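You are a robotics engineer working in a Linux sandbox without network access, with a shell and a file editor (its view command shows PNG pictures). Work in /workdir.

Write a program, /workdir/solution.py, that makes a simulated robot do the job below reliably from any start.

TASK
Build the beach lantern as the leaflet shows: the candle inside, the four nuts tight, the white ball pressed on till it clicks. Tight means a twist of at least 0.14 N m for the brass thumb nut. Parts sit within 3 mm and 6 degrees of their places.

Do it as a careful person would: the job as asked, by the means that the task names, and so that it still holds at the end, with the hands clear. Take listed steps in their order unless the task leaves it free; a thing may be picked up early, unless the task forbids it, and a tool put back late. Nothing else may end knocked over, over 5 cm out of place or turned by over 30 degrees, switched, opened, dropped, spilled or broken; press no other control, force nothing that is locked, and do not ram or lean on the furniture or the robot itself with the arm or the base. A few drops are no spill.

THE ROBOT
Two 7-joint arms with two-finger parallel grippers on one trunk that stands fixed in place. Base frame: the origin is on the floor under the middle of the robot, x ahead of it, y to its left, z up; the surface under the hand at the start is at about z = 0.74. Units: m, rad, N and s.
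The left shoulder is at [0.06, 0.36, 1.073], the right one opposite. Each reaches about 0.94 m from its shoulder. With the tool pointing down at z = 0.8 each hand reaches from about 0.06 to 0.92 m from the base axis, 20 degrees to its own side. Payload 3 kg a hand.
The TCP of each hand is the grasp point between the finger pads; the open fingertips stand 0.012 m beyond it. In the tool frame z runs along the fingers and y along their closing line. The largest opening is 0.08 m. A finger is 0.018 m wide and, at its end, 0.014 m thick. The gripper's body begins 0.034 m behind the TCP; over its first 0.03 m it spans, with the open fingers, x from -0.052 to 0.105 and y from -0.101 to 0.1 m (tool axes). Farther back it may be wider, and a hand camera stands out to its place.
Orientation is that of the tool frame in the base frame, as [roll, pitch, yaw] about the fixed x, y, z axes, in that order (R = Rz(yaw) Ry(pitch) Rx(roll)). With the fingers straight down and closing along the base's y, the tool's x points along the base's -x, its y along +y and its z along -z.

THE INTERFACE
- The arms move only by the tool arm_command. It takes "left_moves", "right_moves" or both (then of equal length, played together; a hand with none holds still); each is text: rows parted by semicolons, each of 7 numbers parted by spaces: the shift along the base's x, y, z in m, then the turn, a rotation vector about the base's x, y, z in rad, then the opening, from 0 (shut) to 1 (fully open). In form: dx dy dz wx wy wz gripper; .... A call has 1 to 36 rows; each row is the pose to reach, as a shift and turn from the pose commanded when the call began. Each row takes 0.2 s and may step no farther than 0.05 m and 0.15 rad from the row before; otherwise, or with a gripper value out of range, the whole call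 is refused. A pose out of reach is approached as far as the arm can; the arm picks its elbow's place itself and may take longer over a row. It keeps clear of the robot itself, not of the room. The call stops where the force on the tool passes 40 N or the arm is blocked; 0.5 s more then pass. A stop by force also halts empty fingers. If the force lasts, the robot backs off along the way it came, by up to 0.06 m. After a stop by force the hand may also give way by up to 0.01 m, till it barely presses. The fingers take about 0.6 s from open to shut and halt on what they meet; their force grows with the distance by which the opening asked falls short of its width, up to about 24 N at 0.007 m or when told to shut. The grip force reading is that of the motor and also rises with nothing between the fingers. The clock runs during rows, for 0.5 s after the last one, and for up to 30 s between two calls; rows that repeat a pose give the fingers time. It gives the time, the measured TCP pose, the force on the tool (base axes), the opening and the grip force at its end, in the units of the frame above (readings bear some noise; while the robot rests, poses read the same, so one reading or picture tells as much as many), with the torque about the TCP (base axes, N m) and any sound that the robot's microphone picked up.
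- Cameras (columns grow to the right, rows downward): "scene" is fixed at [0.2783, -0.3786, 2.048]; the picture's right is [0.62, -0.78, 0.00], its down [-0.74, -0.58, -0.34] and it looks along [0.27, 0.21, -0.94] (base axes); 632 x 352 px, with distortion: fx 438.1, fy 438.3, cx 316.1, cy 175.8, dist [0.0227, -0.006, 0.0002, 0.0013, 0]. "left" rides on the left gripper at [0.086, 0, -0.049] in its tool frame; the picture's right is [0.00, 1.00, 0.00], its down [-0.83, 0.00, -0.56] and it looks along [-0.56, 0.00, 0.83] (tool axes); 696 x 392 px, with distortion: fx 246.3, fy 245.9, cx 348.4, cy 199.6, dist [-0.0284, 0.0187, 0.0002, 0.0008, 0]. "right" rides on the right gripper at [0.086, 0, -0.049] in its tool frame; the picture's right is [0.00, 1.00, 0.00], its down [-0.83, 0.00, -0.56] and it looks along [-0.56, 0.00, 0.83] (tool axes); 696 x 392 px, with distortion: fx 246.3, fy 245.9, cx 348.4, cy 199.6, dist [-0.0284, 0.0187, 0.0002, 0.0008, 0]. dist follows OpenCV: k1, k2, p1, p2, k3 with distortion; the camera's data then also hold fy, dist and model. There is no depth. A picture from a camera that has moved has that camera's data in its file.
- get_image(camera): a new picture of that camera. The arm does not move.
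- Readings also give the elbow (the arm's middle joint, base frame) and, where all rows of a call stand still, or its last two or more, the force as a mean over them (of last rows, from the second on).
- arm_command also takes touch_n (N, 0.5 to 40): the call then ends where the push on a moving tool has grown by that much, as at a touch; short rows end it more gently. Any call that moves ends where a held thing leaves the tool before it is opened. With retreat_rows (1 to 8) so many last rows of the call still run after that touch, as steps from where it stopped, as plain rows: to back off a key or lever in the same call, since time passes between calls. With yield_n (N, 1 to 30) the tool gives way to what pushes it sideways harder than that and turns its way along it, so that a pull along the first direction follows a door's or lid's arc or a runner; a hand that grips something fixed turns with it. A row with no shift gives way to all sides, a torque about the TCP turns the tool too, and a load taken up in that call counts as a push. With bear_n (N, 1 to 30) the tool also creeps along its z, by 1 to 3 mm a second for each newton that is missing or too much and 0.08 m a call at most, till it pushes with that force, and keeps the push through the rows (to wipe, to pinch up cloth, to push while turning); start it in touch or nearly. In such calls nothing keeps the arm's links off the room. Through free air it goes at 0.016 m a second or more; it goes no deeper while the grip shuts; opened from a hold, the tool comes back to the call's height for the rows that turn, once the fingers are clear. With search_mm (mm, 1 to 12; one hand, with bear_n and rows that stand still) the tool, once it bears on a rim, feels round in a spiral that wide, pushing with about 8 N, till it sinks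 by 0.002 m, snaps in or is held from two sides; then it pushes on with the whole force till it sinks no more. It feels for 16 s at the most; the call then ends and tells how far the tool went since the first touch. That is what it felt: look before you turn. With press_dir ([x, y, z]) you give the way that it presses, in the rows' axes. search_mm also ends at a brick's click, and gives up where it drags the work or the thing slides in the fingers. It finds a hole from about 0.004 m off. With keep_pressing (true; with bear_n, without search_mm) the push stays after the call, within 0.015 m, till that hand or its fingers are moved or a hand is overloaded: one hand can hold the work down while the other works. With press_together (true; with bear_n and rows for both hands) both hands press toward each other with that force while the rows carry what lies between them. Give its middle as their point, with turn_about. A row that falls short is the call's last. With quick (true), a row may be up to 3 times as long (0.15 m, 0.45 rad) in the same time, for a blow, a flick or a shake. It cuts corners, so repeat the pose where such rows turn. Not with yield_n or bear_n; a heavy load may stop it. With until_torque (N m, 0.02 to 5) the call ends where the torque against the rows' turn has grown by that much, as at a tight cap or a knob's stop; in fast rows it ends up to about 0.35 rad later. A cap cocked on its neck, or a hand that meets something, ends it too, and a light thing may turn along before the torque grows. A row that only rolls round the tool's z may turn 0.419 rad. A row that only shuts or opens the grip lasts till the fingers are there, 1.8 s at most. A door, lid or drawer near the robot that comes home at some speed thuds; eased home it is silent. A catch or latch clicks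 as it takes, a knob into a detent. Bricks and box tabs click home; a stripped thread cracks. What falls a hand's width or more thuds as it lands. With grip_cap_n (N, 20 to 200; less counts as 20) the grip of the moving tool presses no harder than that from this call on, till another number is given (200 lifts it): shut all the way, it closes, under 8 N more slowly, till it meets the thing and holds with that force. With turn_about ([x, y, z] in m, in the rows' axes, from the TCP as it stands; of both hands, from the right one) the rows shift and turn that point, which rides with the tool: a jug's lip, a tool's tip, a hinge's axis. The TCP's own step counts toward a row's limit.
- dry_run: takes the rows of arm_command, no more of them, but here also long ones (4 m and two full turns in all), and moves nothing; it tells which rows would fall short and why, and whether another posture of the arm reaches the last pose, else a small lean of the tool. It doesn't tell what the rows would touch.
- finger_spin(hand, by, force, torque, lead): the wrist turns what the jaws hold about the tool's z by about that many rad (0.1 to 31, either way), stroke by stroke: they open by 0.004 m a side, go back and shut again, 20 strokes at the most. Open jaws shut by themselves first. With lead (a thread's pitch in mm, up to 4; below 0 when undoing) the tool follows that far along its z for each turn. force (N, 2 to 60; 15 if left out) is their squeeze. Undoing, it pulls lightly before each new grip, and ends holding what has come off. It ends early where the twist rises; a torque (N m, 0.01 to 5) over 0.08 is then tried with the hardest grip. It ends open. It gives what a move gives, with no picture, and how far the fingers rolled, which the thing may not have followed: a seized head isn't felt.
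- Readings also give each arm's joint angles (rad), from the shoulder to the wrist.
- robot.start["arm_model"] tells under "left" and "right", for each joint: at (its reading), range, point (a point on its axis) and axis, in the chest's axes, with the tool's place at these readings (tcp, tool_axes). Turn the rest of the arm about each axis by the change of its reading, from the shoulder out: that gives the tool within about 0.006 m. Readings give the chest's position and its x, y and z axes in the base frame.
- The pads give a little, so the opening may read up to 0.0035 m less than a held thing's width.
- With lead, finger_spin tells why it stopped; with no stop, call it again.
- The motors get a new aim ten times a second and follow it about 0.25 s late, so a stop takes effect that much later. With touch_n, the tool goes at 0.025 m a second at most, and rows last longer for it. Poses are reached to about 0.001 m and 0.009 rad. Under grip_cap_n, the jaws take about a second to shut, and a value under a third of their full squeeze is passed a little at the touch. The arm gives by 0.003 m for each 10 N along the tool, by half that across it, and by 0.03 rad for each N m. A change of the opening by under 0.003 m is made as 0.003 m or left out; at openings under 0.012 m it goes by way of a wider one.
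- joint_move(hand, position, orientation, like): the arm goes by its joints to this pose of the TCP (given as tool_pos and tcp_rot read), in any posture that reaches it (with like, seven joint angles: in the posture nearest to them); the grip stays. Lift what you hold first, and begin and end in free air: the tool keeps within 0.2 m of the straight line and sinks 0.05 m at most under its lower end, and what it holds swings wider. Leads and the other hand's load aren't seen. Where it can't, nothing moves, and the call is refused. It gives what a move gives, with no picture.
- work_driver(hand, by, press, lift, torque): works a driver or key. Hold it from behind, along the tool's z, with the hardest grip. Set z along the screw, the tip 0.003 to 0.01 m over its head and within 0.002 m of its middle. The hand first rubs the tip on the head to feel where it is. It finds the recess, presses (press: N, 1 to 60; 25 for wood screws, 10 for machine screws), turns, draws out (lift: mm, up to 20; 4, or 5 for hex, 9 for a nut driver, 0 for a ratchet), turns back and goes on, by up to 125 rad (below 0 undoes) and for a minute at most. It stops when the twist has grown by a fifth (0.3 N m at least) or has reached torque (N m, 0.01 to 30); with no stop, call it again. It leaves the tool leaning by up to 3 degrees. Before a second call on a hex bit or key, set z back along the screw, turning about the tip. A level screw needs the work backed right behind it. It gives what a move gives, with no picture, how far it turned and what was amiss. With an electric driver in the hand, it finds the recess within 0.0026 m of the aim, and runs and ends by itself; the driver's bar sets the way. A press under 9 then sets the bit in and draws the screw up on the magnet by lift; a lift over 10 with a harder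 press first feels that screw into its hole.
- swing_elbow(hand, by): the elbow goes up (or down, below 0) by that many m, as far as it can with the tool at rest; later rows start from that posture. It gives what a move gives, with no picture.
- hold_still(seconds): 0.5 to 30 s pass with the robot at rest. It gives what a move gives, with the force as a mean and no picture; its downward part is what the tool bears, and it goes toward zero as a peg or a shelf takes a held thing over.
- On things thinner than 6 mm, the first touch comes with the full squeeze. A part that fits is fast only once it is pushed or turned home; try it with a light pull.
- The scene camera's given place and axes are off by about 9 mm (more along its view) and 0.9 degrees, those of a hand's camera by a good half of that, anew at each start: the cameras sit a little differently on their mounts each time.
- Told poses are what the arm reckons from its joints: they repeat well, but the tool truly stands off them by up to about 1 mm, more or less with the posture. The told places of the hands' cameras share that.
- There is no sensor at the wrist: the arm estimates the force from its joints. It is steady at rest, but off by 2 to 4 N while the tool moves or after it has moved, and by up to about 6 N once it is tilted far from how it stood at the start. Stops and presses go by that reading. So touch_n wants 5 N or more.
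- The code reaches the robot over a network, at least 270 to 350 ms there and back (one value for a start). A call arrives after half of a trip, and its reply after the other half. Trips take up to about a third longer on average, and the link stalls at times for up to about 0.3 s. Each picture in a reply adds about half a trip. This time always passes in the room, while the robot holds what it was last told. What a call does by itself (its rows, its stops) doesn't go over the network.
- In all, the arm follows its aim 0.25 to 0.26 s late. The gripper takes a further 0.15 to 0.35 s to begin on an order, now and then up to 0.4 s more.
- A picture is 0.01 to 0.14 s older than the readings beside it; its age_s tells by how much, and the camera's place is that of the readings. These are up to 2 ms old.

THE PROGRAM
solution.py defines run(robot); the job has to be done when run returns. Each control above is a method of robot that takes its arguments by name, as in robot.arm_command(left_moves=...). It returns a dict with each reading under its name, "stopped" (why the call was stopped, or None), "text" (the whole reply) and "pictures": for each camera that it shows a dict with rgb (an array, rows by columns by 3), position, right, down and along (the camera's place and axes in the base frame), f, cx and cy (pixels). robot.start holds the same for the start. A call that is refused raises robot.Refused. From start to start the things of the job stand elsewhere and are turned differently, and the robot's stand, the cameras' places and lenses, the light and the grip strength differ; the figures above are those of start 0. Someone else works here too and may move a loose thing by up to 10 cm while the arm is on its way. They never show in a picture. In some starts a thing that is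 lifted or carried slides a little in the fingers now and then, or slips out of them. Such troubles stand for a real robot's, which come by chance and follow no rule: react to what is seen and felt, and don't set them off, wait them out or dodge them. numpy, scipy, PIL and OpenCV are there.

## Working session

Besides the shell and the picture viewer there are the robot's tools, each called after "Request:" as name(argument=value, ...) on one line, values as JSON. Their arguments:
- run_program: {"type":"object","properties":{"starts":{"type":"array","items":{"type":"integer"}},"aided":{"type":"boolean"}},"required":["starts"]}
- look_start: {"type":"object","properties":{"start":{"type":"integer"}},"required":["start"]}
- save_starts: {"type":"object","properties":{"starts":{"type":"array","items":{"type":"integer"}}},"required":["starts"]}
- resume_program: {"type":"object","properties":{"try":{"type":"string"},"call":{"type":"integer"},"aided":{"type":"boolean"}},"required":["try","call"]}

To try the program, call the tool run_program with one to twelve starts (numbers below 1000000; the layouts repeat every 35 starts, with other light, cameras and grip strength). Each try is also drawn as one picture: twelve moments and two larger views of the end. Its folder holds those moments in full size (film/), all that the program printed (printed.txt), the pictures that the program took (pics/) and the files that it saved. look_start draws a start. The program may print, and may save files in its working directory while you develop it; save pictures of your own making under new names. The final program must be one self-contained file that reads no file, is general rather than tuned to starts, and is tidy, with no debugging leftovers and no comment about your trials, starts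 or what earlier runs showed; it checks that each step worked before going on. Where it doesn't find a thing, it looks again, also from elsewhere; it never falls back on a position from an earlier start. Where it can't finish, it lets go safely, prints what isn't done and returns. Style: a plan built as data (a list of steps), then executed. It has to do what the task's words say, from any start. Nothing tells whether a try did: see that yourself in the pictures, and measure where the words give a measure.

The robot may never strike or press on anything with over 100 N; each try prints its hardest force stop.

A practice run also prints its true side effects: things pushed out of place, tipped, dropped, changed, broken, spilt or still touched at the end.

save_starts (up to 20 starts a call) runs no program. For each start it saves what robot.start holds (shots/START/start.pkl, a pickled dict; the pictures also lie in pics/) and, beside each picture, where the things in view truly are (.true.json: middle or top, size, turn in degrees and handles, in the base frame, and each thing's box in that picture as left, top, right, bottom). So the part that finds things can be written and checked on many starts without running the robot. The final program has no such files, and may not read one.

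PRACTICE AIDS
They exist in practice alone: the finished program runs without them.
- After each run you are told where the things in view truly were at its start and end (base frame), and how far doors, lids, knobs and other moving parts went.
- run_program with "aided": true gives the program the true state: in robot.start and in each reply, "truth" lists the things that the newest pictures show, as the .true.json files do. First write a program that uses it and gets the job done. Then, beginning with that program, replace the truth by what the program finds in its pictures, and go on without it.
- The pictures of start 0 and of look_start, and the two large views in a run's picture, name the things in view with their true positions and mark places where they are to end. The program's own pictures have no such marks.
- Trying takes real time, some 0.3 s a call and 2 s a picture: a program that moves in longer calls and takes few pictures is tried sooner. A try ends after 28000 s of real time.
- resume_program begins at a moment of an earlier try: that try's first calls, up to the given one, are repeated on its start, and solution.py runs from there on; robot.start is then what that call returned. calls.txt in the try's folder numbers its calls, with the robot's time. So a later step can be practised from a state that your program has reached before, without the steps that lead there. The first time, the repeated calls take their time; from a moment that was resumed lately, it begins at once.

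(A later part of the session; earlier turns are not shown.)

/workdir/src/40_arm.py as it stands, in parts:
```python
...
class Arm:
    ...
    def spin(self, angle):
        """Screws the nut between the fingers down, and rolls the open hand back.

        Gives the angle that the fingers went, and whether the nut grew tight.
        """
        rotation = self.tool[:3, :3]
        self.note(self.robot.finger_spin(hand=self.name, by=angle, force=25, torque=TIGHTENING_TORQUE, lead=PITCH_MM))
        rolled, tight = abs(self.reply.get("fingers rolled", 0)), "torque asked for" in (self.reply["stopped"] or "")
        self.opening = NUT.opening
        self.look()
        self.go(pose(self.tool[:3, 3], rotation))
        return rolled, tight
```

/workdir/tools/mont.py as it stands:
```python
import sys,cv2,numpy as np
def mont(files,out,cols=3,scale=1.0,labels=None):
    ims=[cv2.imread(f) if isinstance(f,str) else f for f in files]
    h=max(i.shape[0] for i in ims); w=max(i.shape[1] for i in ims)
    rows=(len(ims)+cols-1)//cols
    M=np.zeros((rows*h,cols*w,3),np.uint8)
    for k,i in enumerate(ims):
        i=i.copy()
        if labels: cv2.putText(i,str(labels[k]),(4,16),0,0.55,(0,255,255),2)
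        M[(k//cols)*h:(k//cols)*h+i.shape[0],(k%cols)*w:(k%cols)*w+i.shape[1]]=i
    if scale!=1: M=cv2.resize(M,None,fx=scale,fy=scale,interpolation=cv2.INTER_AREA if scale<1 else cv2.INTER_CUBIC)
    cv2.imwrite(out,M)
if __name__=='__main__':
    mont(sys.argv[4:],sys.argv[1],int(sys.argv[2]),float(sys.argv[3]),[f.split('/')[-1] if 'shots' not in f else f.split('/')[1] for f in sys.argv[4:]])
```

```bash
cd /workdir; grep -n "STEP" runs/018_start35/log.txt | cut -c1-70 | tr '\n' ';'; echo; sed -n '/STEP 13/,$p' runs/018_start35/log.txt | sed "s/'hand': '[a-z]*', //; s/'force': 25, 'torque': 0.22, 'lead': 0.8//; s/finger_spin //" | cut -c1-200 | head -150
```

```text
1:[0 0] STEP 0 look over the table;6:[44 79] STEP 1 bring the base within reach;16:[69 163] STEP 2 set the cup into the base;28:[91 212] STEP 3 stand the candle in the cup;41:[113 260] STEP 4 slide post 1 over its rod;54:[135 304] STEP 5 slide post 2 over its rod;67:[157 347] STEP 6 slide post 3 over its rod;80:[180 397] STEP 7 slide post 4 over its rod;93:[205 456] STEP 8 slide pane 1 into its grooves;106:[226 498] STEP 9 slide pane 2 into its grooves;119:[247 540] STEP 10 slide pane 3 into its grooves;132:[268 584] STEP 11 slide pane 4 into its grooves;145:[289 626] STEP 12 lay the top frame on;159:[312 671] STEP 13 screw nut 1 on;185:[348 852] STEP 14 screw nut 2 on;211:[384 1031] STEP 15 screw nut 3 on;254:[455 1159] STEP 15 screw nut 3 on;269:[475 1312] STEP 16 screw nut 4 on;304:[523 1522] STEP 17 tighten nut 1;330:[571 1685] STEP 18 tighten nut 2;354:[614 1832] STEP 19 tighten nut 3;398:[697 2157] STEP 20 tighten nut 4;423:[743 2318] STEP 21 set the hood into the frame;438:[766 2361] STEP 22 set the ball on the hood's pin;451:[787 2401] STEP 23 press the ball till it clicks;458:[796 2428] STEP 24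 take the hands away;
[312 671] STEP 13 screw nut 1 on
[315 680] f105 nut 603.1,259.8,742.6 y0.0 d2.6 sh 0.78 29
[315 680] nut axis z 1.00 sh 0.81 dark 0.66
[317 684] f106 nut 603.5,260.2,741.9 y0.0 d0.5 sh 0.75 51
[317 684] nut axis z 1.00 sh 0.69 dark 0.79
[322 694] f107 held nut d -0.6,0.2,0.8 0,0.1,0 sh 0.73 19 gap 0.0175
[322 694] f108 lantern 511.8,10 y4.3 d 2.9,0.8 sh 0.71 264
[322 694] f109 guide 553.8,60.2 y4.3 d -1.3,-0.2 sh 0.50 6
[324 696] f110 held nut d -0.1,0,0 0,0,0 sh 0.73 19 gap 0.0175
[324 696] f111 lantern 511.7,9.7 y4.4 d -0.1,-0.3 sh 0.73 252
[324 696] f112 guide 554.1,59.7 y4.4 d -0.8,-0.5 sh 0.62 8
[326 699] seated 553.6,60.3,884.6 left to go -0.4,-0.1 rot 0,0,0 
[327 702] L   554,60.5,892.2 F 0.6,0.3,0.6 gap 0.0175 TOUCH 
[331 706] f113 held nut d -0.1,0,0 0,0,0 sh 0.73 19 gap 0.0175
[331 706] f114 lantern 511.8,10 y4.4 d 0.1,0.2 sh 0.72 255
[331 706] f115 guide 554.4,60.1 y4.4 d -0.6,-0.3 sh 0.69 9
[333 708] f116 held nut d -0.5,0,0.3 0,0.1,0 sh 0.81 22 gap 0.0175
[333 708] f117 lantern 511.8,9.8 y4.4 d 0,-0.2 sh 0.74 256
[333 708] f118 guide 554,59.7 y4.4 d -1,-0.5 sh 0.77 10
[335 711] seated 553.4,60.9,884.9 left to go 0.3,0.2 rot 0,0,0 
[336 714] L   552.4,61.9,889.5 F 0.8,-0.8,1.6 gap 0.0175 TOUCH 
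[337 714] PROUD nut 5.5
[338 778] L {'by': 18, } 552.7,60.7,888.4 F 1.4,-1,-0.1 gap 0.0289  {'fingers rolled': 17.994, 'strokes': 7}
[341 845] L {'by': 16.006, } 552.8,60.5,885.1 F 3.6,0,0.4 gap 0.0289  {'fingers rolled': 16.005, 'strokes': 7}
[344 847] f121 LANTERN 512.1,11.7 y4.8
[348 852] f122 FILLED nut True 0.59 [0.57 0.62] 35 d -1.1,-0.6,0.6
[348 852] STEP 14 screw nut 2 on
[351 862] f123 nut 808,-147,743 y-0.0 d1.9 sh 0.88 30
[351 862] nut axis z 1.00 sh 0.91 dark 0.65
[353 865] f124 nut 808.8,-147.3,741.7 y0.0 d0.8 sh 0.75 52
[353 865] nut axis z 1.00 sh 0.76 dark 0.79
[358 876] f125 held nut d -0.2,0,0 0,0,0 sh 0.85 22 gap 0.0175
[358 876] f126 lantern 510.3,10 y4.6 d -1.8,-1.7 sh 0.78 320
[358 876] f127 guide 467,-40.5 y4.6 d -0.2,0.1 sh 0.85 11
[360 878] f128 held nut d -0.1,0,0.1 0,0,0 sh 0.85 22 gap 0.0175
[360 878] f129 lantern 510.2,10.2 y4.8 d -0.1,0.2 sh 0.83 311
[360 878] f130 guide 467.1,-40.3 y4.8 d -0.2,0.2 sh 0.92 12
[362 881] seated 466.9,-40.4,883.8 left to go -0.8,-0.7 rot 0,0,0 
[363 884] R   467.8,-40.2,891.5 F 0.5,-0.1,-0.5 gap 0.0175 TOUCH 
[367 888] f131 held nut d 0,0,0 0,0,0 sh 0.85 22 gap 0.0175
[367 888] f132 lantern 510.7,10.2 y4.7 d 0.5,-0.1 sh 0.81 302
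[367 888] f133 guide 467.5,-40.5 y4.7 d -0.2,0 sh 0.85 11
[369 890] f134 held nut d 0,0,0 0,0,0 sh 0.85 22 gap 0.0175
[369 890] f135 lantern 510.6,10.2 y4.8 d -0.1,0 sh 0.81 303
[369 890] f136 guide 467.6,-40.5 y4.8 d -0.1,0.1 sh 0.92 12
[371 893] seated 467.3,-40.6,883.9 left to go 0.4,-0.1 rot 0,0,0 
[372 896] R   467.1,-41,889.2 F 0,-0.5,-1 gap 0.0175 TOUCH 
[373 896] PROUD nut 5.6
[374 957] R {'by': 18, } 466.3,-41.4,886.9 F 0.4,0.3,-0.8 gap 0.0289  {'fingers rolled': 17.104, 'strokes': 6}
[377 1022] R {'by': 16.896, } 466.4,-42.1,883.9 F 0.4,-0.9,-1.2 gap 0.0289  {'fingers rolled': 16.895, 'strokes': 6}
[380 1026] f139 LANTERN 509.8,7.6 y4.3
[384 1031] f140 FILLED nut True 0.64 [0.64 0.64] 50 d 0.1,0.5,1.1
[384 1031] STEP 15 screw nut 3 on
[386 1037] f141 nut 806.6,-27.9,742.7 y0.0 d2.7 sh 0.90 35
[386 1037] nut axis z 1.00 sh 0.82 dark 0.66
[388 1040] f142 nut 809.1,-27.6,740.6 y0.0 d2.6 sh 0.72 54
[388 1040] nut axis z 1.00 sh 0.65 dark 0.78
[392 1053] R   680.9,-169.8,756 F 0.4,-0.4,-0.4 gap 0.0179 TOUCH 
[395 1057] f143 nut 679.4,-169.5,741.7 y0.0 d0.8 sh 0.84 31
[395 1057] nut axis z 1.00 sh 0.95 dark 0.63
[397 1061] f144 nut 677.4,-171.1,745.2 y0.0 d2.6 sh 0.86 32
[397 1061] nut axis z 1.00 sh 0.95 dark 0.65
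[399 1064] f145 nut 678.6,-170.3,742.8 y0.0 d1.5 sh 0.85 62
[399 1064] nut axis z 1.00 sh 0.83 dark 0.78
[404 1075] f146 held nut d 0.6,0,0.5 0,0,0 sh 0.81 21 gap 0.0179
[404 1075] f147 lantern 510.1,8.9 y4.6 d 0.3,1.4 sh 0.67 259
[404 1075] f148 guide 458.8,52.3 y4.6 d -0.7,0.3 sh 0.67 8
[406 1078] f149 held nut d 0,0.1,0.2 0,0,0 sh 0.88 23 gap 0.0179
[406 1078] f150 lantern 510.2,9.1 y4.7 d 0.1,0.2 sh 0.59 226
[406 1078] f151 guide 459.1,52.6 y4.7 d -0.5,0.5 sh 0.83 10
[408 1080] seated 459.4,53.2,884.4 left to go -0.1,0.3 rot 0,0,0 
[409 1082] R   460.2,52.6,893.5 F 0.8,-0.3,-0.6 gap 0.0179 TOUCH 
[413 1087] f152 held nut d -0.1,0,0.1 0,0,0 sh 0.85 22 gap 0.0179
[413 1087] f153 lantern 510.2,9.2 y4.3 d 0,0.1 sh 0.69 267
[413 1087] f154 guide 459.2,52.1 y4.3 d -0.7,-0.4 sh 0.92 11
[415 1089] f155 held nut d -0.1,0,0.1 0,0,0 sh 0.85 22 gap 0.0179
[415 1089] f156 lantern 510.1,9.4 y4.1 d -0.1,0.2 sh 0.67 255
[415 1089] f157 guide 458.6,52.6 y4.1 d -1.2,-0.3 sh 0.83 10
[417 1092] seated 458.8,52.8,884.6 left to go -0.1,-0.6 rot 0,0,0 
[418 1094] R   459.7,53,893.5 F 0.2,0.2,-1.2 gap 0.0179 TOUCH 
[422 1098] f158 held nut d -0.2,-0.1,0 0,0,0 sh 0.85 22 gap 0.0179
[422 1098] f159 lantern 510.3,9.2 y4.3 d 0.2,-0.2 sh 0.71 276
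[422 1098] f160 guide 459.7,52.2 y4.3 d -0.2,-0.4 sh 0.58 7
[424 1101] f161 held nut d -0.1,0.1,0.1 0,0,0 sh 0.85 22 gap 0.0179
[424 1101] f162 lantern 510.2,9.5 y4.4 d -0.1,0.4 sh 0.65 247
[424 1101] f163 guide 458.9,52.8 y4.4 d -0.9,-0.1 sh 0.75 9
[426 1104] seated 458.5,51.9,884.7 left to go -0.2,-0.1 rot 0,0,0 (0.001, 0)
[427 1106] R   459.1,52.5,891.1 F 0.4,-0.6,-0.9 gap 0.0179 TOUCH 
[431 1111] f164 held nut d 1,0,0.5 0,0,0 sh 0.85 22 gap 0.0179
[431 1111] f165 lantern 507.8,10 y3.9 d -2.4,0.4 sh 0.39 157
[431 1111] RAISED Trouble('the lantern is not where it was')
[438 1128] L swing_elbow {'by': 0.3} 710.1,10,1049.4 F 2.6,-0.3,0.9 gap 0.08  
[445 1140] L swing_elbow {'by': 0.3} 409.6,260.5,1049.2 F 1.8,-1.2,-0.9 gap 0.08  
[449 1147] R swing_elbow {'by': 0.3} 410.1,-130,1049.8 F 0.7,-0.7,-0.7 gap 0.0179  
[455 1159] FOUND hood:634,-442 nut:883,-343 ball:782,-412
[455 1159] STEP 15 screw nut 3 on
[456 1163] R swing_elbow {'by': 0.3} 410.9,-340.1,1049.6 F 0.9,-1.5,-2.4 gap 0.0179  
[458 1167] f167 held nut d 0,0,0 0,0,0 sh 0.85 22 gap 0.0179
[458 1167] f168 lantern 506.8,11.6 y5.3 d 0.1,1.1 sh 0.67 276
[458 1167] f169 guide 455.6,54.4 y5.3 d -0.1,0.4 sh 0.77 10
[460 1169] f170 held nut d 0,0,0 0,0,0 sh 0.81 21 gap 0.0179
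[460 1169] f171 lantern 507,11 y5.3 d 0.1,-0.5 sh 0.68 289
[460 1169] f172 guide 455.7,54.2 y5.3 d -0.1,0.8 sh 0.69 9
[462 1172] seated 456.4,55.1,885.2 left to go 0.3,0.8 rot 0,0,0 
[463 1175] R   456.2,55,891.3 F 0.1,-0.8,0.1 gap 0.0175 TOUCH 
[464 1175] PROUD nut 6.2
[465 1238] R {'by': 18, } 454.9,56.5,888.8 F 1.2,-1.6,-1.6 gap 0.0289  {'fingers rolled': 17.453, 'strokes': 7}
[468 1304] R {'by': 16.547, } 453.8,57.7,885.7 F 0.2,-1.3,-1.8 gap 0.0289  {'fingers rolled': 16.546, 'strokes': 7}
[471 1307] f175 LANTERN 504.3,14.5 y3.8
[475 1312] f176 FILLED nut True 0.77 [0.77 0.77] 48 d -0.5,0.7,0.6
[475 1312] STEP 16 screw nut 4 on
[477 1319] f177 nut 881,-343.6,741.7 y0.0 d1.7 sh 0.72 28
[477 1319] nut axis z 1.00 sh 0.69 dark 0.63
[479 1323] f178 nut 882.6,-342.3,740.4 y-0.0 d2.0 sh 0.62 49
[479 1323] nut axis z 1.00 sh 0.65 dark 0.64
[483 1337] R   716.3,-270.6,757.1 F -0.4,-0.3,-0.8 gap 0.0175 TOUCH 
[486 1342] f179 nut 717.9,-270,743.9 y-45.0 d2.1 sh 0.81 30
[486 1342] nut axis z 1.00 sh 0.95 dark 0.64
[487 1344] R swing_elbow {'by': 0.3} 716.6,-271.2,916.8 F -0.4,0.1,-1.8 gap 0.0296  
[489 1349] f180 nut 720,-271.3,743.3 y-45.0 d2.4 sh 0.78 29
[489 1349] nut axis z 1.00 sh 0.83 dark 0.65
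[491 1353] f181 nut 720,-270.4,741.9 y-45.0 d1.0 sh 0.75 58
[491 1353] nut axis z 1.00 sh 0.74 dark 0.78
[496 1363] f182 held nut d 0.5,0,0.4 0,0,0 sh 0.85 22 gap 0.0179
[496 1363] f183 lantern 504.2,14 y3.4 d -0.1,-0.5 sh 0.77 299
[496 1363] f184 guide 553.4,-29.6 y3.4 d -0.5,0.6 sh 0.69 9
[498 1366] f185 held nut d -0.8,-0.1,0.5 0,0,0 sh 0.85 22 gap 0.0179
[498 1366] f186 lantern 503.4,14.8 y3.8 d -0.8,0.8 sh 0.73 279
[498 1366] f187 guide 553.5,-28.7 y3.8 d 0,0.3 sh 0.85 11
[500 1368] seated 553.5,-29,884.7 left to go 0.4,-0.1 rot 0,0,0 
[501 1371] R   554.3,-29.4,891.4 F 0.9,-1.1,-0.5 gap 0.0175 TOUCH 
[504 1374] R swing_elbow {'by': 0.3} 554.2,-29.2,911.7 F 0.5,0.2,-2.2 gap 0.0175  
[506 1376] f188 held nut d 1.2,0,0.8 0,0.1,0 sh 0.92 24 gap 0.0175
[506 1376] f189 lantern 505.7,10.1 y3.5 d 2.3,-4.7 sh 0.74 306
[506 1376] f190 guide 555.9,-34.4 y3.5 d 0.4,-0.5 sh 0.85 11
[508 1379] f191 held nut d 0,-0.1,0.1 0,0,0 sh 1.00 26 gap 0.0175
[508 1379] f192 lantern 505.9,10.3 y3.4 d 0.2,0.2 sh 0.73 285
[508 1379] f193 guide 555.9,-34.2 y3.4 d 0.3,-0.4 sh 0.92 12
[510 1382] seated 555.5,-33.4,885.7 left to go -0.4,0.3 rot 0,0,0 
[511 1385] R   556.3,-34.2,891.7 F 0.7,-0.7,-0.4 gap 0.0175 TOUCH 
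[512 1385] PROUD nut 6.0
[513 1448] R {'by': 18, } 557,-37.4,889.5 F 0,-0.9,-1.4 gap 0.0285  {'fingers rolled': 17.994, 'strokes': 7}
[516 1515] R {'by': 16.006, } 557.9,-39.1,887.7 F 1.3,-0.8,-2.2 gap 0.0289  {'fingers rolled': 16.005, 'strokes': 7}
[519 1517] f196 LANTERN 508.4,6.5 y2.9
[523 1522] f197 FILLED nut True 0.70 [0.76 0.63] 53 d -0.4,0.5,0.9
[523 1522] STEP 17 tighten nut 1
[524 1524] R swing_elbow {'by': 0.3} 557.3,-38.4,917.2 F 0.4,-1.1,-1.9 gap 0.0289  
[527 1534] f198 lantern 510.2,6.5 y2.6 d 1.8,0 sh 0.72 420
[527 1534] f199 guide 555,54.8 y2.6 d 0,-0.8 sh 0.58 18
[529 1537] f200 lantern 510.5,6.6 y2.7 d 0.4,0.1 sh 0.69 374
```

```bash
cd /workdir; sed -n '/STEP 17/,$p' runs/018_start35/log.txt | grep -v " f[0-9]* \(lantern\|guide\)" | sed "s/'hand': '[a-z]*', //; s/'force': 25, 'torque': 0.22, 'lead': 0.8//; s/finger_spin //; s/{'by': 1.0, }//; s/'fingers rolled': //; s/'strokes': //; s/ gap 0.02[0-9]*//" | cut -c1-170 | awk '/LANTERN/{printf " L %s %s\n",$5,$6; next} {printf "%s%s", $0, (/STEP|FILLED|PROUD|snap|seated|held|TOUCH/?"\n":"")}' | cut -c1-150 | head -80; cat runs/018_start35/printed.txt; ls exp; grep -n "spin" runs/013_start30/log.txt runs/014_start30/log.txt runs/012_start30/log.txt | cut -c1-260
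```

```text
[523 1522] STEP 17 tighten nut 1
[524 1524] R swing_elbow {'by': 0.3} 557.3,-38.4,917.2 F 0.4,-1.1,-1.9  [531 1547] L  554.8,54.9,883.8 F 0.4,-0.9,0.5  {0.995, 1} L 510.6,6.7 y2.1
[535 1559] L  554.6,54.9,883.7 F 2.5,-0.4,0  {0.995, 1} L 510.6,6.7 y2.1
[539 1570] L  554.8,54.9,883.5 F 1.3,-1.2,1.1  {0.995, 1} L 510.7,6.8 y2.1
[543 1581] L  555.1,54.7,883.4 F 2.1,-0.6,2  {0.995, 1} L 510.9,7 y1.9
[547 1602] L  555.4,53.8,882.6 F 0.6,-0.2,1.1  {0.995, 2} L 511,7.5 y1.6
[551 1621] L  555,54.5,882.5 F 3.4,-1.3,0  {0.995, 2} L 511.1,7.3 y1.4
[555 1637] L  555.9,54.1,882.8 F 2.7,-0.9,-0.2 the twist at the wrist rose to the torque asked for {0.017, 2} L 511.1,7.1 y1.3
[559 1648] L  555.7,54.4,882.9 F 0.9,-0.1,2.3  {0.995, 1} L 511.3,7.3 y1.0
[563 1664] L  555.7,54.5,882.5 F 2.8,0,2 the twist at the wrist rose to the torque asked for {0.017, 2} L 511.2,7.5 y1.5
[567 1680] L  555.9,54.8,882.4 F 1.1,-0.4,0.2 the twist at the wrist rose to the torque asked for {0.017, 2} L 510.8,7.5 y1.3
[571 1685] STEP 18 tighten nut 2
[572 1686] L swing_elbow {'by': 0.3} 555.5,54.8,916.4 F 1.1,-0.6,-0.7  [578 1701] L  463.9,-40.8,883.8 F 2.2,-0.3,1.2  {0.995, 1} L 510.7,7.8 y1.5
[582 1715] L  463.6,-40.7,883.8 F 2.9,-1.4,0.1  {0.995, 1} L 511.1,7.9 y1.0
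[586 1728] L  463.5,-40.7,883.7 F 3.1,-2.2,2.2  {0.995, 1} L 510.7,7.7 y1.1
[590 1742] L  463.4,-40.6,883.7 F 2.4,-1.1,1  {0.995, 1} L 511.1,7.9 y1.3
[594 1762] L  463.2,-41.3,883.7 F 2.5,-2.4,1.1  {0.995, 2} L 510.3,7.3 y1.3
[598 1775] L  462.7,-41,883.5 F 1.6,-0.9,1.1  {0.995, 1} L 510.6,7.5 y1.5
[602 1796] L  462.5,-40.9,883.3 F 2,-1.4,1.7  {0.995, 2} L 510.2,6.9 y1.1
[606 1812] L  462.9,-41,882.5 F 2.8,-0.2,0.5 the twist at the wrist rose to the torque asked for {0.035, 2} L 510,6.5 y1.1
[610 1827] L  462.7,-41.6,882.5 F 2.5,-0.5,0.9 the twist at the wrist rose to the torque asked for {0.035, 2} L 509.3,6.1 y1.0
[614 1832] STEP 19 tighten nut 3
[615 1834] L swing_elbow {'by': 0.3} 462.4,-42.1,916.5 F 2.6,-1.9,0.5  [621 1849] L  461.3,51.3,883.7 F 2.7,0.1,0  {0.995, 1} L 509.8,5.5 y0.8
[625 1861] L  460.6,51.7,883.3 F 2.9,-2.1,-0.1  {0.995, 1} L 509.8,5.7 y0.9
[629 1872] L  460.7,51.7,883.3 F 1.1,-0.7,0.3  {0.995, 1} L 509.3,5.5 y-0.1
[633 1884] L  460.7,51.8,883.2 F 1.9,-1.7,0.4  {0.995, 1} L 509.7,5.6 y0.9
[637 1904] L  460.6,51.5,883.5 F 2.3,-0.7,0.7  {0.995, 2} L 509.6,5.5 y0.5
[641 1923] L  460.5,51.6,883.6 F 4.1,-1.5,1.7  {0.995, 2} L 509.5,5.4 y0.8
[645 1940] L  461,51.9,883.7 F 3.1,-0.8,0.7 the twist at the wrist rose to the torque asked for {0.035, 2} L 509.5,5.6 y0.1
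[649 1960] L  461,52.1,883.9 F 2.7,-0.8,0.6  {0.995, 2} L 509.4,5.5 y-0.0
[653 1976] L  460.9,52.2,884.1 F 2.5,-1.5,0.6  {0.995, 1} L 509.4,5.7 y-0.1
[657 1998] L  460.6,52.2,884.2 F 2,-1.7,1.8  {0.995, 2} L 509.7,5.7 y0.5
[661 2014] L  461,52,884.3 F 1.9,-1.5,0.5 the twist at the wrist rose to the torque asked for {0.017, 2} L 509.6,5.5 y-0.0
[665 2032] L  460.9,52.2,884.3 F 3.6,-0.4,0.6  {0.995, 2} L 509.6,5.7 y0.1
[669 2052] L  460.9,52.3,884.8 F 3.2,-0.7,1.3  {0.995, 2} L 509.4,5.8 y0.1
[673 2069] L  461.4,52.9,884.5 F 2.4,0.1,0.1 the twist at the wrist rose to the torque asked for {0.035, 2} L 509.4,5.4 y-0.2
[677 2083] L  461.9,52.9,884.6 F 3.4,-1.9,0.7  {0.995, 1} L 503.4,0.3 y-6.8
[681 2099] L  461.2,52.7,884.2 F 2.5,0.3,0.3 the twist at the wrist rose to the torque asked for {0.035, 2} L 503.7,0.3 y-6.7
[685 2119] L  461.4,53.2,884.4 F 3.2,0.1,1.1  {0.995, 2} L 503.7,0.4 y-7.0
[689 2136] L  461.7,53.4,884.6 F 3.6,-0.8,0.9 the twist at the wrist rose to the torque asked for {0.035, 2} L 503.5,0.6 y-7.2
[693 2152] L  461.5,53.7,884.6 F 3.4,0.2,1.1 the twist at the wrist rose to the torque asked for {0.035, 2} L 503.1,0.7 y-7.3
[697 2157] STEP 20 tighten nut 4
[703 2173] L  542.7,-52.4,884 F 3,-1,0.7  {0.995, 1} L 502.8,0.4 y-7.0
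[707 2187] L  542.4,-52.2,883.6 F 3.8,-0.9,0.6  {0.995, 1} L 503.3,0.8 y-7.0
[711 2200] L  542.6,-52.2,883.9 F 2.4,-1.2,0.6  {0.995, 1} L 503.4,0.8 y-6.9
[715 2213] L  543,-52.2,883.6 F 3.5,-0.7,1.3  {0.995, 1} L 503.1,0.7 y-7.0
[719 2226] L  543,-52.2,883 F 3.4,-1.2,1  {0.995, 1} L 503,0.9 y-7.2
[723 2239] L  542.8,-52.2,883 F 2.4,-0.2,0.1  {0.995, 1} L 503.2,0.8 y-7.2
[727 2252] L  542.7,-52.2,882.9 F 2.3,-0.9,-0.3  {0.995, 1} L 503.2,0.7 y-7.1
[731 2274] L  542.8,-51.9,883.2 F 3.3,-0.7,1.7  {0.995, 2} L 502.9,0.5 y-7.3
[735 2293] L  542.7,-52.7,883.2 F 3.4,-1.2,1.7 the twist at the wrist rose to the torque asked for {0.192, 2} L 503,0.2 y-7.1
[739 2311] L  542.3,-53.1,883.1 F 2.4,-0.8,1.2 the twist at the wrist rose to the torque asked for {0.035, 2} L 503.1,0.5 y-7.3
[743 2318] STEP 21 set the hood into the frame
[744 2320] L swing_elbow {'by': 0.3} 541.9,-53.4,916.2 F 4,0.2,1  [746 2326] R swing_elbow {'by': 0.3} 381,-380.3,1050.3 F 0.4,0.3,-2.5  [748 2331] f6
[757 2350] f615 held hood d 0,0.1,0.1 0.1,-0.1,0 sh 0.74 106 gap 0.0367
[759 2353] seated 500.2,2.9,903.7 left to go -0.5,0.3 rot 0,0,0 
[761 2358] R  {'touch_n': 10} 501.3,2.3,904.2 F 0.4,-1.2,-0.6 gap 0.0367 TOUCH 
[762 2358] PROUD hood 0.5
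[766 2361] f618 FILLED hood True 0.75 [0.75 0.76] 208 d 0.8,0.2,0.6
[766 2361] STEP 22 set the ball on the hood's pin
[768 2368] f619 ball 782.5,-412.3,739.9 y0.0 d0.2 sh 0.87 26[770 2372] f620 ball 782.4,-412.5,739.7 y0.0 d0.2 sh 0.94 57[775 2384] f621 held ball d -0
[777 2386] f624 held ball d 0,0,0 0,0,0 sh 0.96 23
[779 2390] seated 501.8,1.8,922.2 left to go -0.2,-0.5 rot 0,0,0 
[781 2395] R  {'touch_n': 10} 502.7,1.7,923 F 0.9,0.4,-1.5 TOUCH 
[782 2395] PROUD ball 0.9
[787 2401] f627 FILLED ball True 0.97 [0.97 0.97] 62 d 0.5,0.3,1.4
[787 2401] STEP 23 press the ball till it clicks
[794 2422] L  {'touch_n': 28} 503.9,0.6,942.8 F 3.5,-1.5,5.2 gap 0.0 TOUCH 
[795 2426] L  {'touch_n': 36} 505.5,0.1,941.8 F 3,-0.2,4.8 gap 0.0 TOUCH {'heard': 'snap'}
[796 2428] STEP 24 take the hands away
[797 2433] END
Could not screw nut 3 on: the lantern is not where it was.
The lantern is built.
e1.py
e2.py
e3.py
e4.py
e5.py
elbow.py
hand.py
lib0.py
nut.py
runs/014_start30/log.txt:14:[273 669] L finger_spin {'hand': 'left', 'lead': 0.8, 'by': 15, 'torque': 0.05} 374.8,-27.8,888.4 F 1.2,-0.4,0.2 gap 0.029  {'fingers rolled': 6.423, 'strokes': 9}
runs/014_start30/log.txt:16:[275 744] L finger_spin {'hand': 'left', 'lead': 0.8, 'by': 15, 'torque': 0.05} 374.4,-27.6,887.6 F 1.1,-0.3,1.5 gap 0.0297  {'fingers rolled': 8.727, 'strokes': 9}
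runs/014_start30/log.txt:18:[277 810] L finger_spin {'hand': 'left', 'lead': 0.8, 'by': 15, 'torque': 0.05} 374.2,-26.8,886.7 F 1,0.3,0.2 gap 0.0283  {'fingers rolled': 8.587, 'strokes': 8}
runs/014_start30/log.txt:20:[279 882] L finger_spin {'hand': 'left', 'lead': 0.8, 'by': 15, 'torque': 0.05} 372.9,-23.3,883.8 F 0.4,-0.3,-0.4 gap 0.0297  {'fingers rolled': 8.186, 'strokes': 9}
runs/014_start30/log.txt:22:[281 922] L finger_spin {'hand': 'left', 'lead': 0.8, 'by': 15, 'torque': 0.05} 373.1,-23.3,882.8 F 0.8,-0.6,0.6 gap 0.0287 the twist at the wrist rose to the torque asked for {'fingers rolled': 3.7, 'strokes': 6}
runs/014_start30/log.txt:24:[283 938] L finger_spin {'hand': 'left', 'lead': 0.8, 'by': 0.8, 'torque': 0.08} 373.1,-23.5,882.9 F 1.4,0.3,0.5 gap 0.029  {'fingers rolled': 0.803, 'strokes': 2}
runs/014_start30/log.txt:26:[285 945] L finger_spin {'hand': 'left', 'lead': 0.8, 'by': 0.8, 'torque': 0.1} 372.9,-23.4,882.8 F 0.8,-0.5,-0.2 gap 0.029  {'fingers rolled': 0.803, 'strokes': 1}
runs/014_start30/log.txt:28:[287 965] L finger_spin {'hand': 'left', 'lead': 0.8, 'by': 0.8, 'torque': 0.14} 372.6,-23.6,882.8 F 1,0.2,0 gap 0.0287 the twist at the wrist rose to the torque asked for {'fingers rolled': 0.349, 'strokes': 2}
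runs/014_start30/log.txt:30:[289 984] L finger_spin {'hand': 'left', 'lead': 0.8, 'by': 0.8, 'torque': 0.2} 372.3,-23.5,882.8 F 0.2,-0.3,-0.1 gap 0.0287 the twist at the wrist rose to the torque asked for {'fingers rolled': 0.035, 'strokes': 2}
runs/014_start30/log.txt:32:[291 998] L finger_spin {'hand': 'left', 'lead': 0.8, 'by': 0.8, 'torque': 0.25} 372,-24,882.8 F 1.2,0.9,0.6 gap 0.0287  {'fingers rolled': 0.803, 'strokes': 1}
runs/014_start30/log.txt:34:[293 1012] L finger_spin {'hand': 'left', 'lead': 0.8, 'by': 0.8, 'torque': 0.3} 371.2,-23.9,883.1 F 1.7,0,0.9 gap 0.0287  {'fingers rolled': 0.803, 'strokes': 1}
runs/014_start30/log.txt:36:[295 1026] L finger_spin {'hand': 'left', 'lead': 0.8, 'by': 0.8, 'torque': 0.4} 371,-24.1,883.2 F 0.3,-0.3,0.9 gap 0.0287  {'fingers rolled': 0.803, 'strokes': 1}grep: runs/012_start30/log.txt: No such file or directory
```

```bash
cd /workdir; sed -n '333,392p' runs/018_start64/log.txt | grep -v " f[0-9]* \(lantern\|guide\)" | cut -c1-150; echo; sed -n '600,640p' runs/018_start64/log.txt | grep -v " f[0-9]* \(lantern\|guide\)"| cut -c1-250; echo; grep -v " f[0-9]* \(lantern\|guide\)" runs/018_start40/log.txt | sed -n '/STEP 13/,$p' | cut -c1-150 | grep -v "swing" | head -90
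```

```text
[571 1133] RAISED Trouble("the pane won't go in")
[585 1162] R swing_elbow {'hand': 'right', 'by': 0.3} 350.2,-149.4,1050.2 F -1.5,1.4,-0.9 gap 0.0797  
[591 1173] FOUND rame:752,-305 pane:731,28 pane:735,79 hood:796,-497 nut:709,-103 nut:692,-199 nut:606,-94 nut:656,-277 ball:646,-46
[591 1173] STEP 9 slide pane 2 into its grooves
[595 1190] f226 held pane d 0.4,0,0.1 0,0,-0.1 sh 0.84 71 gap 0.0026
[597 1193] f229 held pane d 0.3,0,0.1 0,0,0 sh 0.87 74 gap 0.0026
[599 1196] seated 445.4,-147.5,933 left to go 0.2,0.1 rot 0,0,0 
[601 1205] L  {'touch_n': 10} 444.8,-147.2,965.2 F -0.5,1.5,0.9 gap 0.0026 TOUCH 
[605 1211] f232 held pane d 0,-0.1,0 0,-0.1,0 sh 0.85 72 gap 0.0026
[607 1214] f235 held pane d 0,0,0 0,0,0 sh 0.80 68 gap 0.0026
[609 1217] seated 445.5,-147.4,933 left to go -0.8,0.7 rot 0,0,0 
[611 1226] L  {'touch_n': 10} 445,-147.3,965.1 F -0.4,0.1,0.1 gap 0.0026 TOUCH 
[615 1231] f238 held pane d -0.3,0,0 0,-0.2,0 sh 0.81 69 gap 0.0026
[617 1234] f241 held pane d -1.8,0.1,18.2 0,-1.2,0 sh 0.87 76 gap 0.0026
[619 1236] seated 447.6,-147.2,951.4 left to go 1.2,0.4 rot 0,0,0 (0.001, 0)
[621 1247] L  {'touch_n': 10} 447.5,-146.9,964.8 F 0.5,2.1,1.2 gap 0.0026 TOUCH 
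[625 1253] f244 held pane d -0.5,0,11.2 0,0,-0.1 sh 0.92 80 gap 0.0026
[627 1256] f247 held pane d -0.4,0.1,-0.1 0,-0.3,-0.1 sh 0.75 65 gap 0.0026
[629 1258] seated 445.6,-146.8,962.4 left to go 0,0.5 rot 0,0,0 (-0.001, 0)
[631 1270] L  {'touch_n': 10} 445.2,-146.2,964.4 F -0.6,0,-1.3 gap 0.0026 TOUCH 
[635 1276] f250 held pane d 1.2,0,1.5 0,-0.6,0 sh 0.87 76 gap 0.0026
[637 1279] f253 held pane d 0.4,0,0 0,0.3,-0.1 sh 0.79 69 gap 0.0026
[639 1282] seated 441.3,-147.6,963.9 left to go -0.1,-0.8 rot 0,0,0 (0, 0.0008)
[641 1293] L  {'touch_n': 10} 440.4,-148.3,962.8 F -1.7,1.8,1.6 gap 0.0026 TOUCH 
[642 1293] PROUD pane -0.3
[646 1297] f256 FILLED pane True 0.50 [0.5 0.5] 32 d 0,0.1,0
[646 1297] STEP 10 slide pane 3 into its grooves
[649 1306] f257 pane 734.5,78,746.2 y175.2 d0.9 sh 0.83 63
[651 1309] f258 pane 734.6,78.1,746.4 y175.3 d0.1 sh 0.87 130
[656 1320] f259 held pane d -0.1,0.7,5.3 0.1,-0.1,0.2 sh 0.84 52 gap 0.0022
[658 1323] f262 held pane d 0.1,0.1,0 0.1,0,0.1 sh 0.85 53 gap 0.0022
[660 1326] seated 489.7,-101.3,859.2 left to go 0.1,0.4 rot 0,0,0 
[662 1337] L  {'touch_n': 10} 490.1,-100.4,858.7 F 1,0.2,0.3 gap 0.0022 TOUCH 
[663 1337] PROUD pane -0.1
[668 1344] f265 FILLED pane True 1.00 [1. 1.] 56 d 0.7,0,-0.1
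[668 1344] STEP 11 slide pane 4 into its grooves

[982 1923] RAISED Trouble("the pane won't go in")
[997 1953] R swing_elbow {'hand': 'right', 'by': 0.3} 379.7,-170.7,1050.4 F -0.2,0.3,-0.8 gap 0.0797  
[1003 1964] FOUND rame:752,-305 hood:796,-498 nut:709,-104 nut:692,-199 nut:606,-94 nut:656,-277 ball:645,-46
[1003 1964] STEP 11 slide pane 4 into its grooves
[1006 1975] f416 held pane d -0.2,0,0 -0.2,-0.1,0.2 sh 0.84 70 gap 0.0019
[1008 1978] f419 held pane d -0.1,-0.1,0 -0.1,0,0.1 sh 0.83 69 gap 0.0019
[1010 1981] seated 446,-53.1,933.5 left to go -0.1,0 rot 0,0,0 
[1012 1990] L  {'touch_n': 10} 446.2,-53.5,977.3 F -0.9,-0.4,0.4 gap 0.0019 TOUCH 
[1016 1995] f422 held pane d 0.2,0,0.1 0.1,0,0 sh 0.89 77 gap 0.0019
[1018 1998] f425 held pane d -0.1,0,8.8 0,0.4,0.1 sh 0.85 74 gap 0.0019
[1020 2001] seated 444.4,-53.6,942.3 left to go -0.3,-0.1 rot 0,0,0 
[1022 2010] L  {'touch_n': 10} 443.6,-53.8,976.7 F -0.9,-0.5,-0.2 gap 0.0019 TOUCH 
[1026 2016] f428 held pane d -0.6,0,5.9 0.3,-1.1,-0.2 sh 0.90 78 gap 0.0019
[1028 2018] f431 held pane d -0.3,0.1,0 0,-0.2,0 sh 0.87 76 gap 0.0019
[1030 2021] seated 448.5,-53.9,948.2 left to go 0.4,-0.1 rot 0,0,0 (0.001, 0)
[1032 2030] L  {'touch_n': 10} 448.3,-54.6,976.9 F -1.2,-1.3,1.6 gap 0.0019 TOUCH 
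[1034 2034] L  {} 448.2,-53.6,1061.5 F -0.5,-0.2,-3.5 gap 0.0 stopped in row 12 (left hand): the held thing left the tool; the commanded pose is now the measured one 
[1034 2034] RAISED Trouble('the left hand was stopped on its way')
[1034 2034] STEP 24 take the hands away
[1037 2043] END

[331 668] STEP 13 screw nut 1 on
[333 673] f102 nut 523.3,-87.4,742.8 y-0.0 d2.8 sh 0.67 24
[333 673] nut axis z 1.00 sh 0.72 dark 0.65
[335 676] f103 nut 523,-86.2,741.1 y0.0 d1.3 sh 0.66 54
[335 676] nut axis z 1.00 sh 0.72 dark 0.78
[340 686] f104 held nut d 0,0,0 0,0,0 sh 0.82 23 gap 0.018
[342 688] f107 held nut d 0,0,0 0,0,0 sh 0.82 23 gap 0.018
[344 690] seated 525.5,104.7,883.8 left to go 0.6,0.2 rot 0,0,0 
[345 693] R   525.3,105.8,889.2 F -1.2,-1.4,-0.2 gap 0.018 TOUCH 
[346 693] PROUD nut 5.5
[347 757] R finger_spin {'hand': 'right', 'by': 18, 'force': 25, 'torque': 0.22, 'lead': 0.8} 525.8,105.5,886.7 F -2.7,-1.2,-0.7 gap 0.0297  {'fingers
[350 825] R finger_spin {'hand': 'right', 'by': 16.006, 'force': 25, 'torque': 0.22, 'lead': 0.8} 526.6,106,884.6 F -1.4,-0.2,-0.4 gap 0.029  {'finger
[353 827] f112 LANTERN 491.4,48.6 y11.7
[357 831] f113 FILLED nut True 0.71 [0.66 0.76] 54 d -0.1,0.2,1.1
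[357 831] STEP 14 screw nut 2 on
[360 837] f114 nut 614,-124.5,739.1 y-0.0 d0.8 sh 0.72 26
[360 837] nut axis z 1.00 sh 0.72 dark 0.66
[362 841] f115 nut 613.5,-125.8,740.7 y-0.0 d1.4 sh 0.69 49
[362 841] nut axis z 1.00 sh 0.65 dark 0.80
[367 850] f116 held nut d -0.3,-0.1,-0.3 0,0,0 sh 0.81 22 gap 0.018
[369 853] f119 held nut d 0,0,-0.1 0,0,0 sh 0.77 20 gap 0.018
[371 855] seated 455.7,-7.3,883.4 left to go 0.2,0.1 rot 0,0,0 
[372 858] R   455.1,-6.8,888.7 F -1.6,-0.4,0.1 gap 0.0176 TOUCH 
[373 858] PROUD nut 5.4
[374 922] R finger_spin {'hand': 'right', 'by': 18, 'force': 25, 'torque': 0.22, 'lead': 0.8} 454.5,-6.9,886.4 F -1.3,-0.7,-0.1 gap 0.0286  {'fingers 
[377 989] R finger_spin {'hand': 'right', 'by': 16.006, 'force': 25, 'torque': 0.22, 'lead': 0.8} 454.3,-7.3,885.6 F -1.6,-2.2,0.1 gap 0.029  {'finger
[380 992] f124 LANTERN 490.4,47.5 y12.0
[384 996] f125 FILLED nut True 0.63 [0.63 0.63] 38 d 0.2,0.2,0.6
[384 996] STEP 15 screw nut 3 on
[386 1001] f126 nut 764.8,-146.3,744.5 y0.0 d3.4 sh 0.89 33
[386 1001] nut axis z 1.00 sh 0.95 dark 0.65
[388 1004] f127 nut 766.1,-145.3,741.6 y0.0 d1.7 sh 0.77 56
[388 1004] nut axis z 1.00 sh 0.71 dark 0.79
[393 1016] f128 held nut d 0,0,0.1 0,0,0 sh 0.80 20 gap 0.0174
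[395 1018] f131 held nut d -0.1,0,0.1 0,0,0 sh 0.80 20 gap 0.0174
[397 1020] seated 435,83.8,884 left to go -0.5,0.2 rot 0,0,0 
[398 1023] R   434,84.7,889.7 F -0.5,-1.2,0.5 gap 0.0174 TOUCH 
[399 1023] PROUD nut 5.8
[400 1086] R finger_spin {'hand': 'right', 'by': 18, 'force': 25, 'torque': 0.22, 'lead': 0.8} 434.4,85.5,888.1 F -1.6,-2.4,-0.7 gap 0.0286  {'fingers
[403 1154] R finger_spin {'hand': 'right', 'by': 16.372, 'force': 25, 'torque': 0.22, 'lead': 0.8} 433.6,86.1,885.7 F -1.3,-1.1,-0.9 gap 0.0286  {'fin
[406 1156] f136 LANTERN 489.8,49 y11.6
[410 1161] f137 FILLED nut True 0.70 [0.68 0.72] 56 d -0.1,-0.2,0.9
[410 1161] STEP 16 screw nut 4 on
[412 1168] f138 nut 853.4,-35.4,747.7 y171.3 d1.6 sh 0.57 17
[412 1168] nut axis z 0.85 sh 0.66 dark 0.58
[412 1168] RAISED Trouble('the nut does not lie as it did')
[437 1220] FOUND hood:919,-378 nut:865,-38 ball:642,-347
[437 1220] STEP 16 screw nut 4 on
[440 1233] f140 nut 866.3,-37.5,750.8 y151.4 d1.4 sh 0.72 21
[440 1233] nut axis z 1.00 sh 0.60 dark 0.51
[440 1233] RAISED Trouble('the nut does not lie as it did')
[464 1285] FOUND hood:919,-378 nut:854,-35 ball:642,-347
[464 1285] STEP 16 screw nut 4 on
[467 1298] f142 nut 852.9,-36.8,747.5 y169.6 d2.2 sh 0.67 20
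[467 1298] nut axis z 1.00 sh 0.51 dark 0.62
[467 1298] RAISED Trouble('the nut does not lie as it did')
[491 1348] FOUND hood:919,-378 nut:854,-34 ball:641,-347
[491 1348] STEP 16 screw nut 4 on
[493 1360] f144 nut 853.1,-36.8,747.6 y171.5 d2.7 sh 0.73 22
[493 1360] nut axis z 1.00 sh 0.49 dark 0.62
[493 1360] RAISED Trouble('the nut does not lie as it did')
[518 1411] FOUND hood:919,-378 nut:865,-38 ball:642,-347
[518 1411] STEP 16 screw nut 4 on
[521 1425] f146 nut 866,-37.8,750.8 y152.4 d1.1 sh 0.76 22
[521 1425] nut axis z 1.00 sh 0.53 dark 0.56
[521 1425] RAISED Trouble('the nut does not lie as it did')
[521 1425] STEP 24 take the hands away
[524 1436] END
```

```bash
cd /workdir; grep -l "left the tool" runs/*/log.txt runs/*/printed.txt 2>/dev/null; grep -h "left the tool" runs/*/log.txt runs/*/printed.txt 2>/dev/null | cut -c1-250; for r in runs/0*; do if [ -f $r/log.txt ]; then echo $r held: $(grep -c " held " $r/log.txt) $(ls $r/dev.pkl 2>/dev/null); fi; done | grep -v "held: 0"; sed -n '/STEP 11/,+14p' runs/018_start64/log.txt | head -16 | cut -c1-150; cat tools/data.py | head -60
```

```text
runs/010_start3/log.txt
runs/018_start64/log.txt
[210 455] L  {} 796.2,84.7,879.5 F -0.5,1.1,-0.1 gap 0.0 stopped in row 4 (left hand): the held thing left the tool; the commanded pose is now the measured one 
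[1034 2034] L  {} 448.2,-53.6,1061.5 F -0.5,-0.2,-3.5 gap 0.0 stopped in row 12 (left hand): the held thing left the tool; the commanded pose is now the measured one 
runs/009_start16 held: 17 runs/009_start16/dev.pkl
runs/009_start21 held: 2 runs/009_start21/dev.pkl
runs/009_start30 held: 43 runs/009_start30/dev.pkl
runs/009_start4 held: 21 runs/009_start4/dev.pkl
runs/010_start16 held: 36 runs/010_start16/dev.pkl
runs/010_start3 held: 26 runs/010_start3/dev.pkl
runs/010_start30 held: 4 runs/010_start30/dev.pkl
runs/010_start4 held: 53 runs/010_start4/dev.pkl
runs/011_start16 held: 32 runs/011_start16/dev.pkl
runs/011_start3 held: 32 runs/011_start3/dev.pkl
runs/011_start30 held: 35 runs/011_start30/dev.pkl
runs/011_start4 held: 56 runs/011_start4/dev.pkl
runs/013_start30 held: 2 runs/013_start30/dev.pkl
runs/014_start30 held: 2 runs/014_start30/dev.pkl
runs/018_start35 held: 47 runs/018_start35/dev.pkl
runs/018_start40 held: 28 runs/018_start40/dev.pkl
runs/018_start64 held: 131 runs/018_start64/dev.pkl
[668 1344] STEP 11 slide pane 4 into its grooves
[670 1349] f266 pane 730.3,28.7,746.3 y175.2 d0.8 sh 0.82 62
[672 1352] f267 pane 730.4,28.6,746.5 y175.4 d0.2 sh 0.84 127
[677 1363] f268 held pane d -0.6,0.4,16.7 -0.1,-2.2,0 sh 0.82 50 gap 0.0022
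[677 1363] f269 lantern 441.3,-100.2 y88.9 d -1.1,0.9 sh 0.79 567
[677 1363] f270 guide 442.6,-53.1 y-1.0 d 0.4,0.1 sh 0.92 248
[679 1365] f271 held pane d -2,-0.2,8.2 -0.2,-0.3,-0.1 sh 0.78 51 gap 0.0022
[679 1365] f272 lantern 441.3,-100.2 y88.8 d 0,-0.1 sh 0.80 565
[679 1365] f273 guide 442.6,-53.1 y-1.0 d 0.3,0.1 sh 0.92 246
[681 1368] seated 440.5,-53.5,879 left to go 0.4,0.1 rot 0,0,0 
[683 1372] L  {'touch_n': 10} 440.7,-53,972.3 F -0.6,0,0.7 gap 0.0022 TOUCH 
[687 1377] f274 held pane d 0.3,0,0.1 -0.1,-0.1,0 sh 0.66 43 gap 0.0022
[687 1377] f275 lantern 441.3,-100.3 y88.8 d 0,-0.1 sh 0.79 556
[687 1377] f276 guide 442.5,-53.3 y-1.0 d 0.3,0 sh 0.93 249
[689 1380] f277 held pane d -0.9,-0.1,-0.8 0,0.7,0 sh 0.76 48 gap 0.0022
[756 1493] STEP 11 slide pane 4 into its grooves
import pickle,sys,glob,time,os
sys.path.insert(0,'/workdir/tools')
exec(''.join(open(f).read() for f in sorted(glob.glob('/workdir/src/*.py'))))
from mont import mont
np.set_printoptions(precision=3,suppress=True,linewidth=200)
SETS={s:'007' for s in (0,1,3,9,11,21)}; SETS.update({s:'008' for s in (4,7,10,13,16,19,22,25,27,30,32)})
class FakeArm:
    def __init__(s,name): s.name=name; s.gap=0.08; s.mount_error=np.eye(4); s.held=None; s.wood=unit(np.array([1.0,0.62,0.27]))
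def load(s,cal=True):
    log,truth=pickle.load(open(f'/workdir/runs/{SETS[s]}_start{s}/log.pkl','rb'))
    arms={h:FakeArm(h) for h in('left','right')}; V=[]
    for tag,h,c,r in log:
        if tag not in('survey','cal'): continue
        arms[h].gap=r[h+'_finger_gap']; v=View(c,arms[h]); v.tag=tag; v.h=h; v.r=r; V.append(v)
    if cal:
        E=pickle.load(open('/workdir/tools/E2.pkl','rb'))
        for h in arms: arms[h].mount_error=twist(E[s,h])
    return V,arms,truth
def tp(truth,n,k=0):
    t=[t for t in truth if t['name']==n][k]; return upright(*t['centre'][:2],t['foot_top_z'][0],np.radians(t['yaw']))
def bgr(v): return v.rgb.astype(np.uint8)[:,:,::-1].copy()
def rot(im): return cv2.rotate(im,cv2.ROTATE_180)
import json
def from_png(f,arm):
    c=json.load(open(f.replace('.png','.json'))); c['rgb']=cv2.imread(f)[:,:,::-1].copy(); return View(c,arm)
def overlay(v,items,half=45,scale=6,gain=1.2,centre=None,blockers=()):
    """items: (shape, world pose)"""
    P=[]
    for sh,pl in items:
        s=Sighting(v,sh,lambda x:inverse(v.camera)@pl,blockers); P.append(s.predict(None))
    P=np.vstack(P)
    c=np.round((P.min(0)+P.max(0))/2) if centre is None else np.array(centre,float)
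    if half is None: half=int(np.ptp(P,axis=0).max()/2+8); scale=480/(2*half+1)
    im=cv2.getRectSubPix(np.clip(bgr(v)*gain,0,255).astype('u1'),(2*half+1,2*half+1),tuple(c.astype(float)))
    im=cv2.resize(im,None,fx=scale,fy=scale,interpolation=cv2.INTER_CUBIC)
    for p in P: cv2.circle(im,tuple((((p-c+half+0.5)*scale-0.5)*4).round().astype(int)),4,(255,0,255),-1,cv2.LINE_AA,2)
    return rot(im)
```

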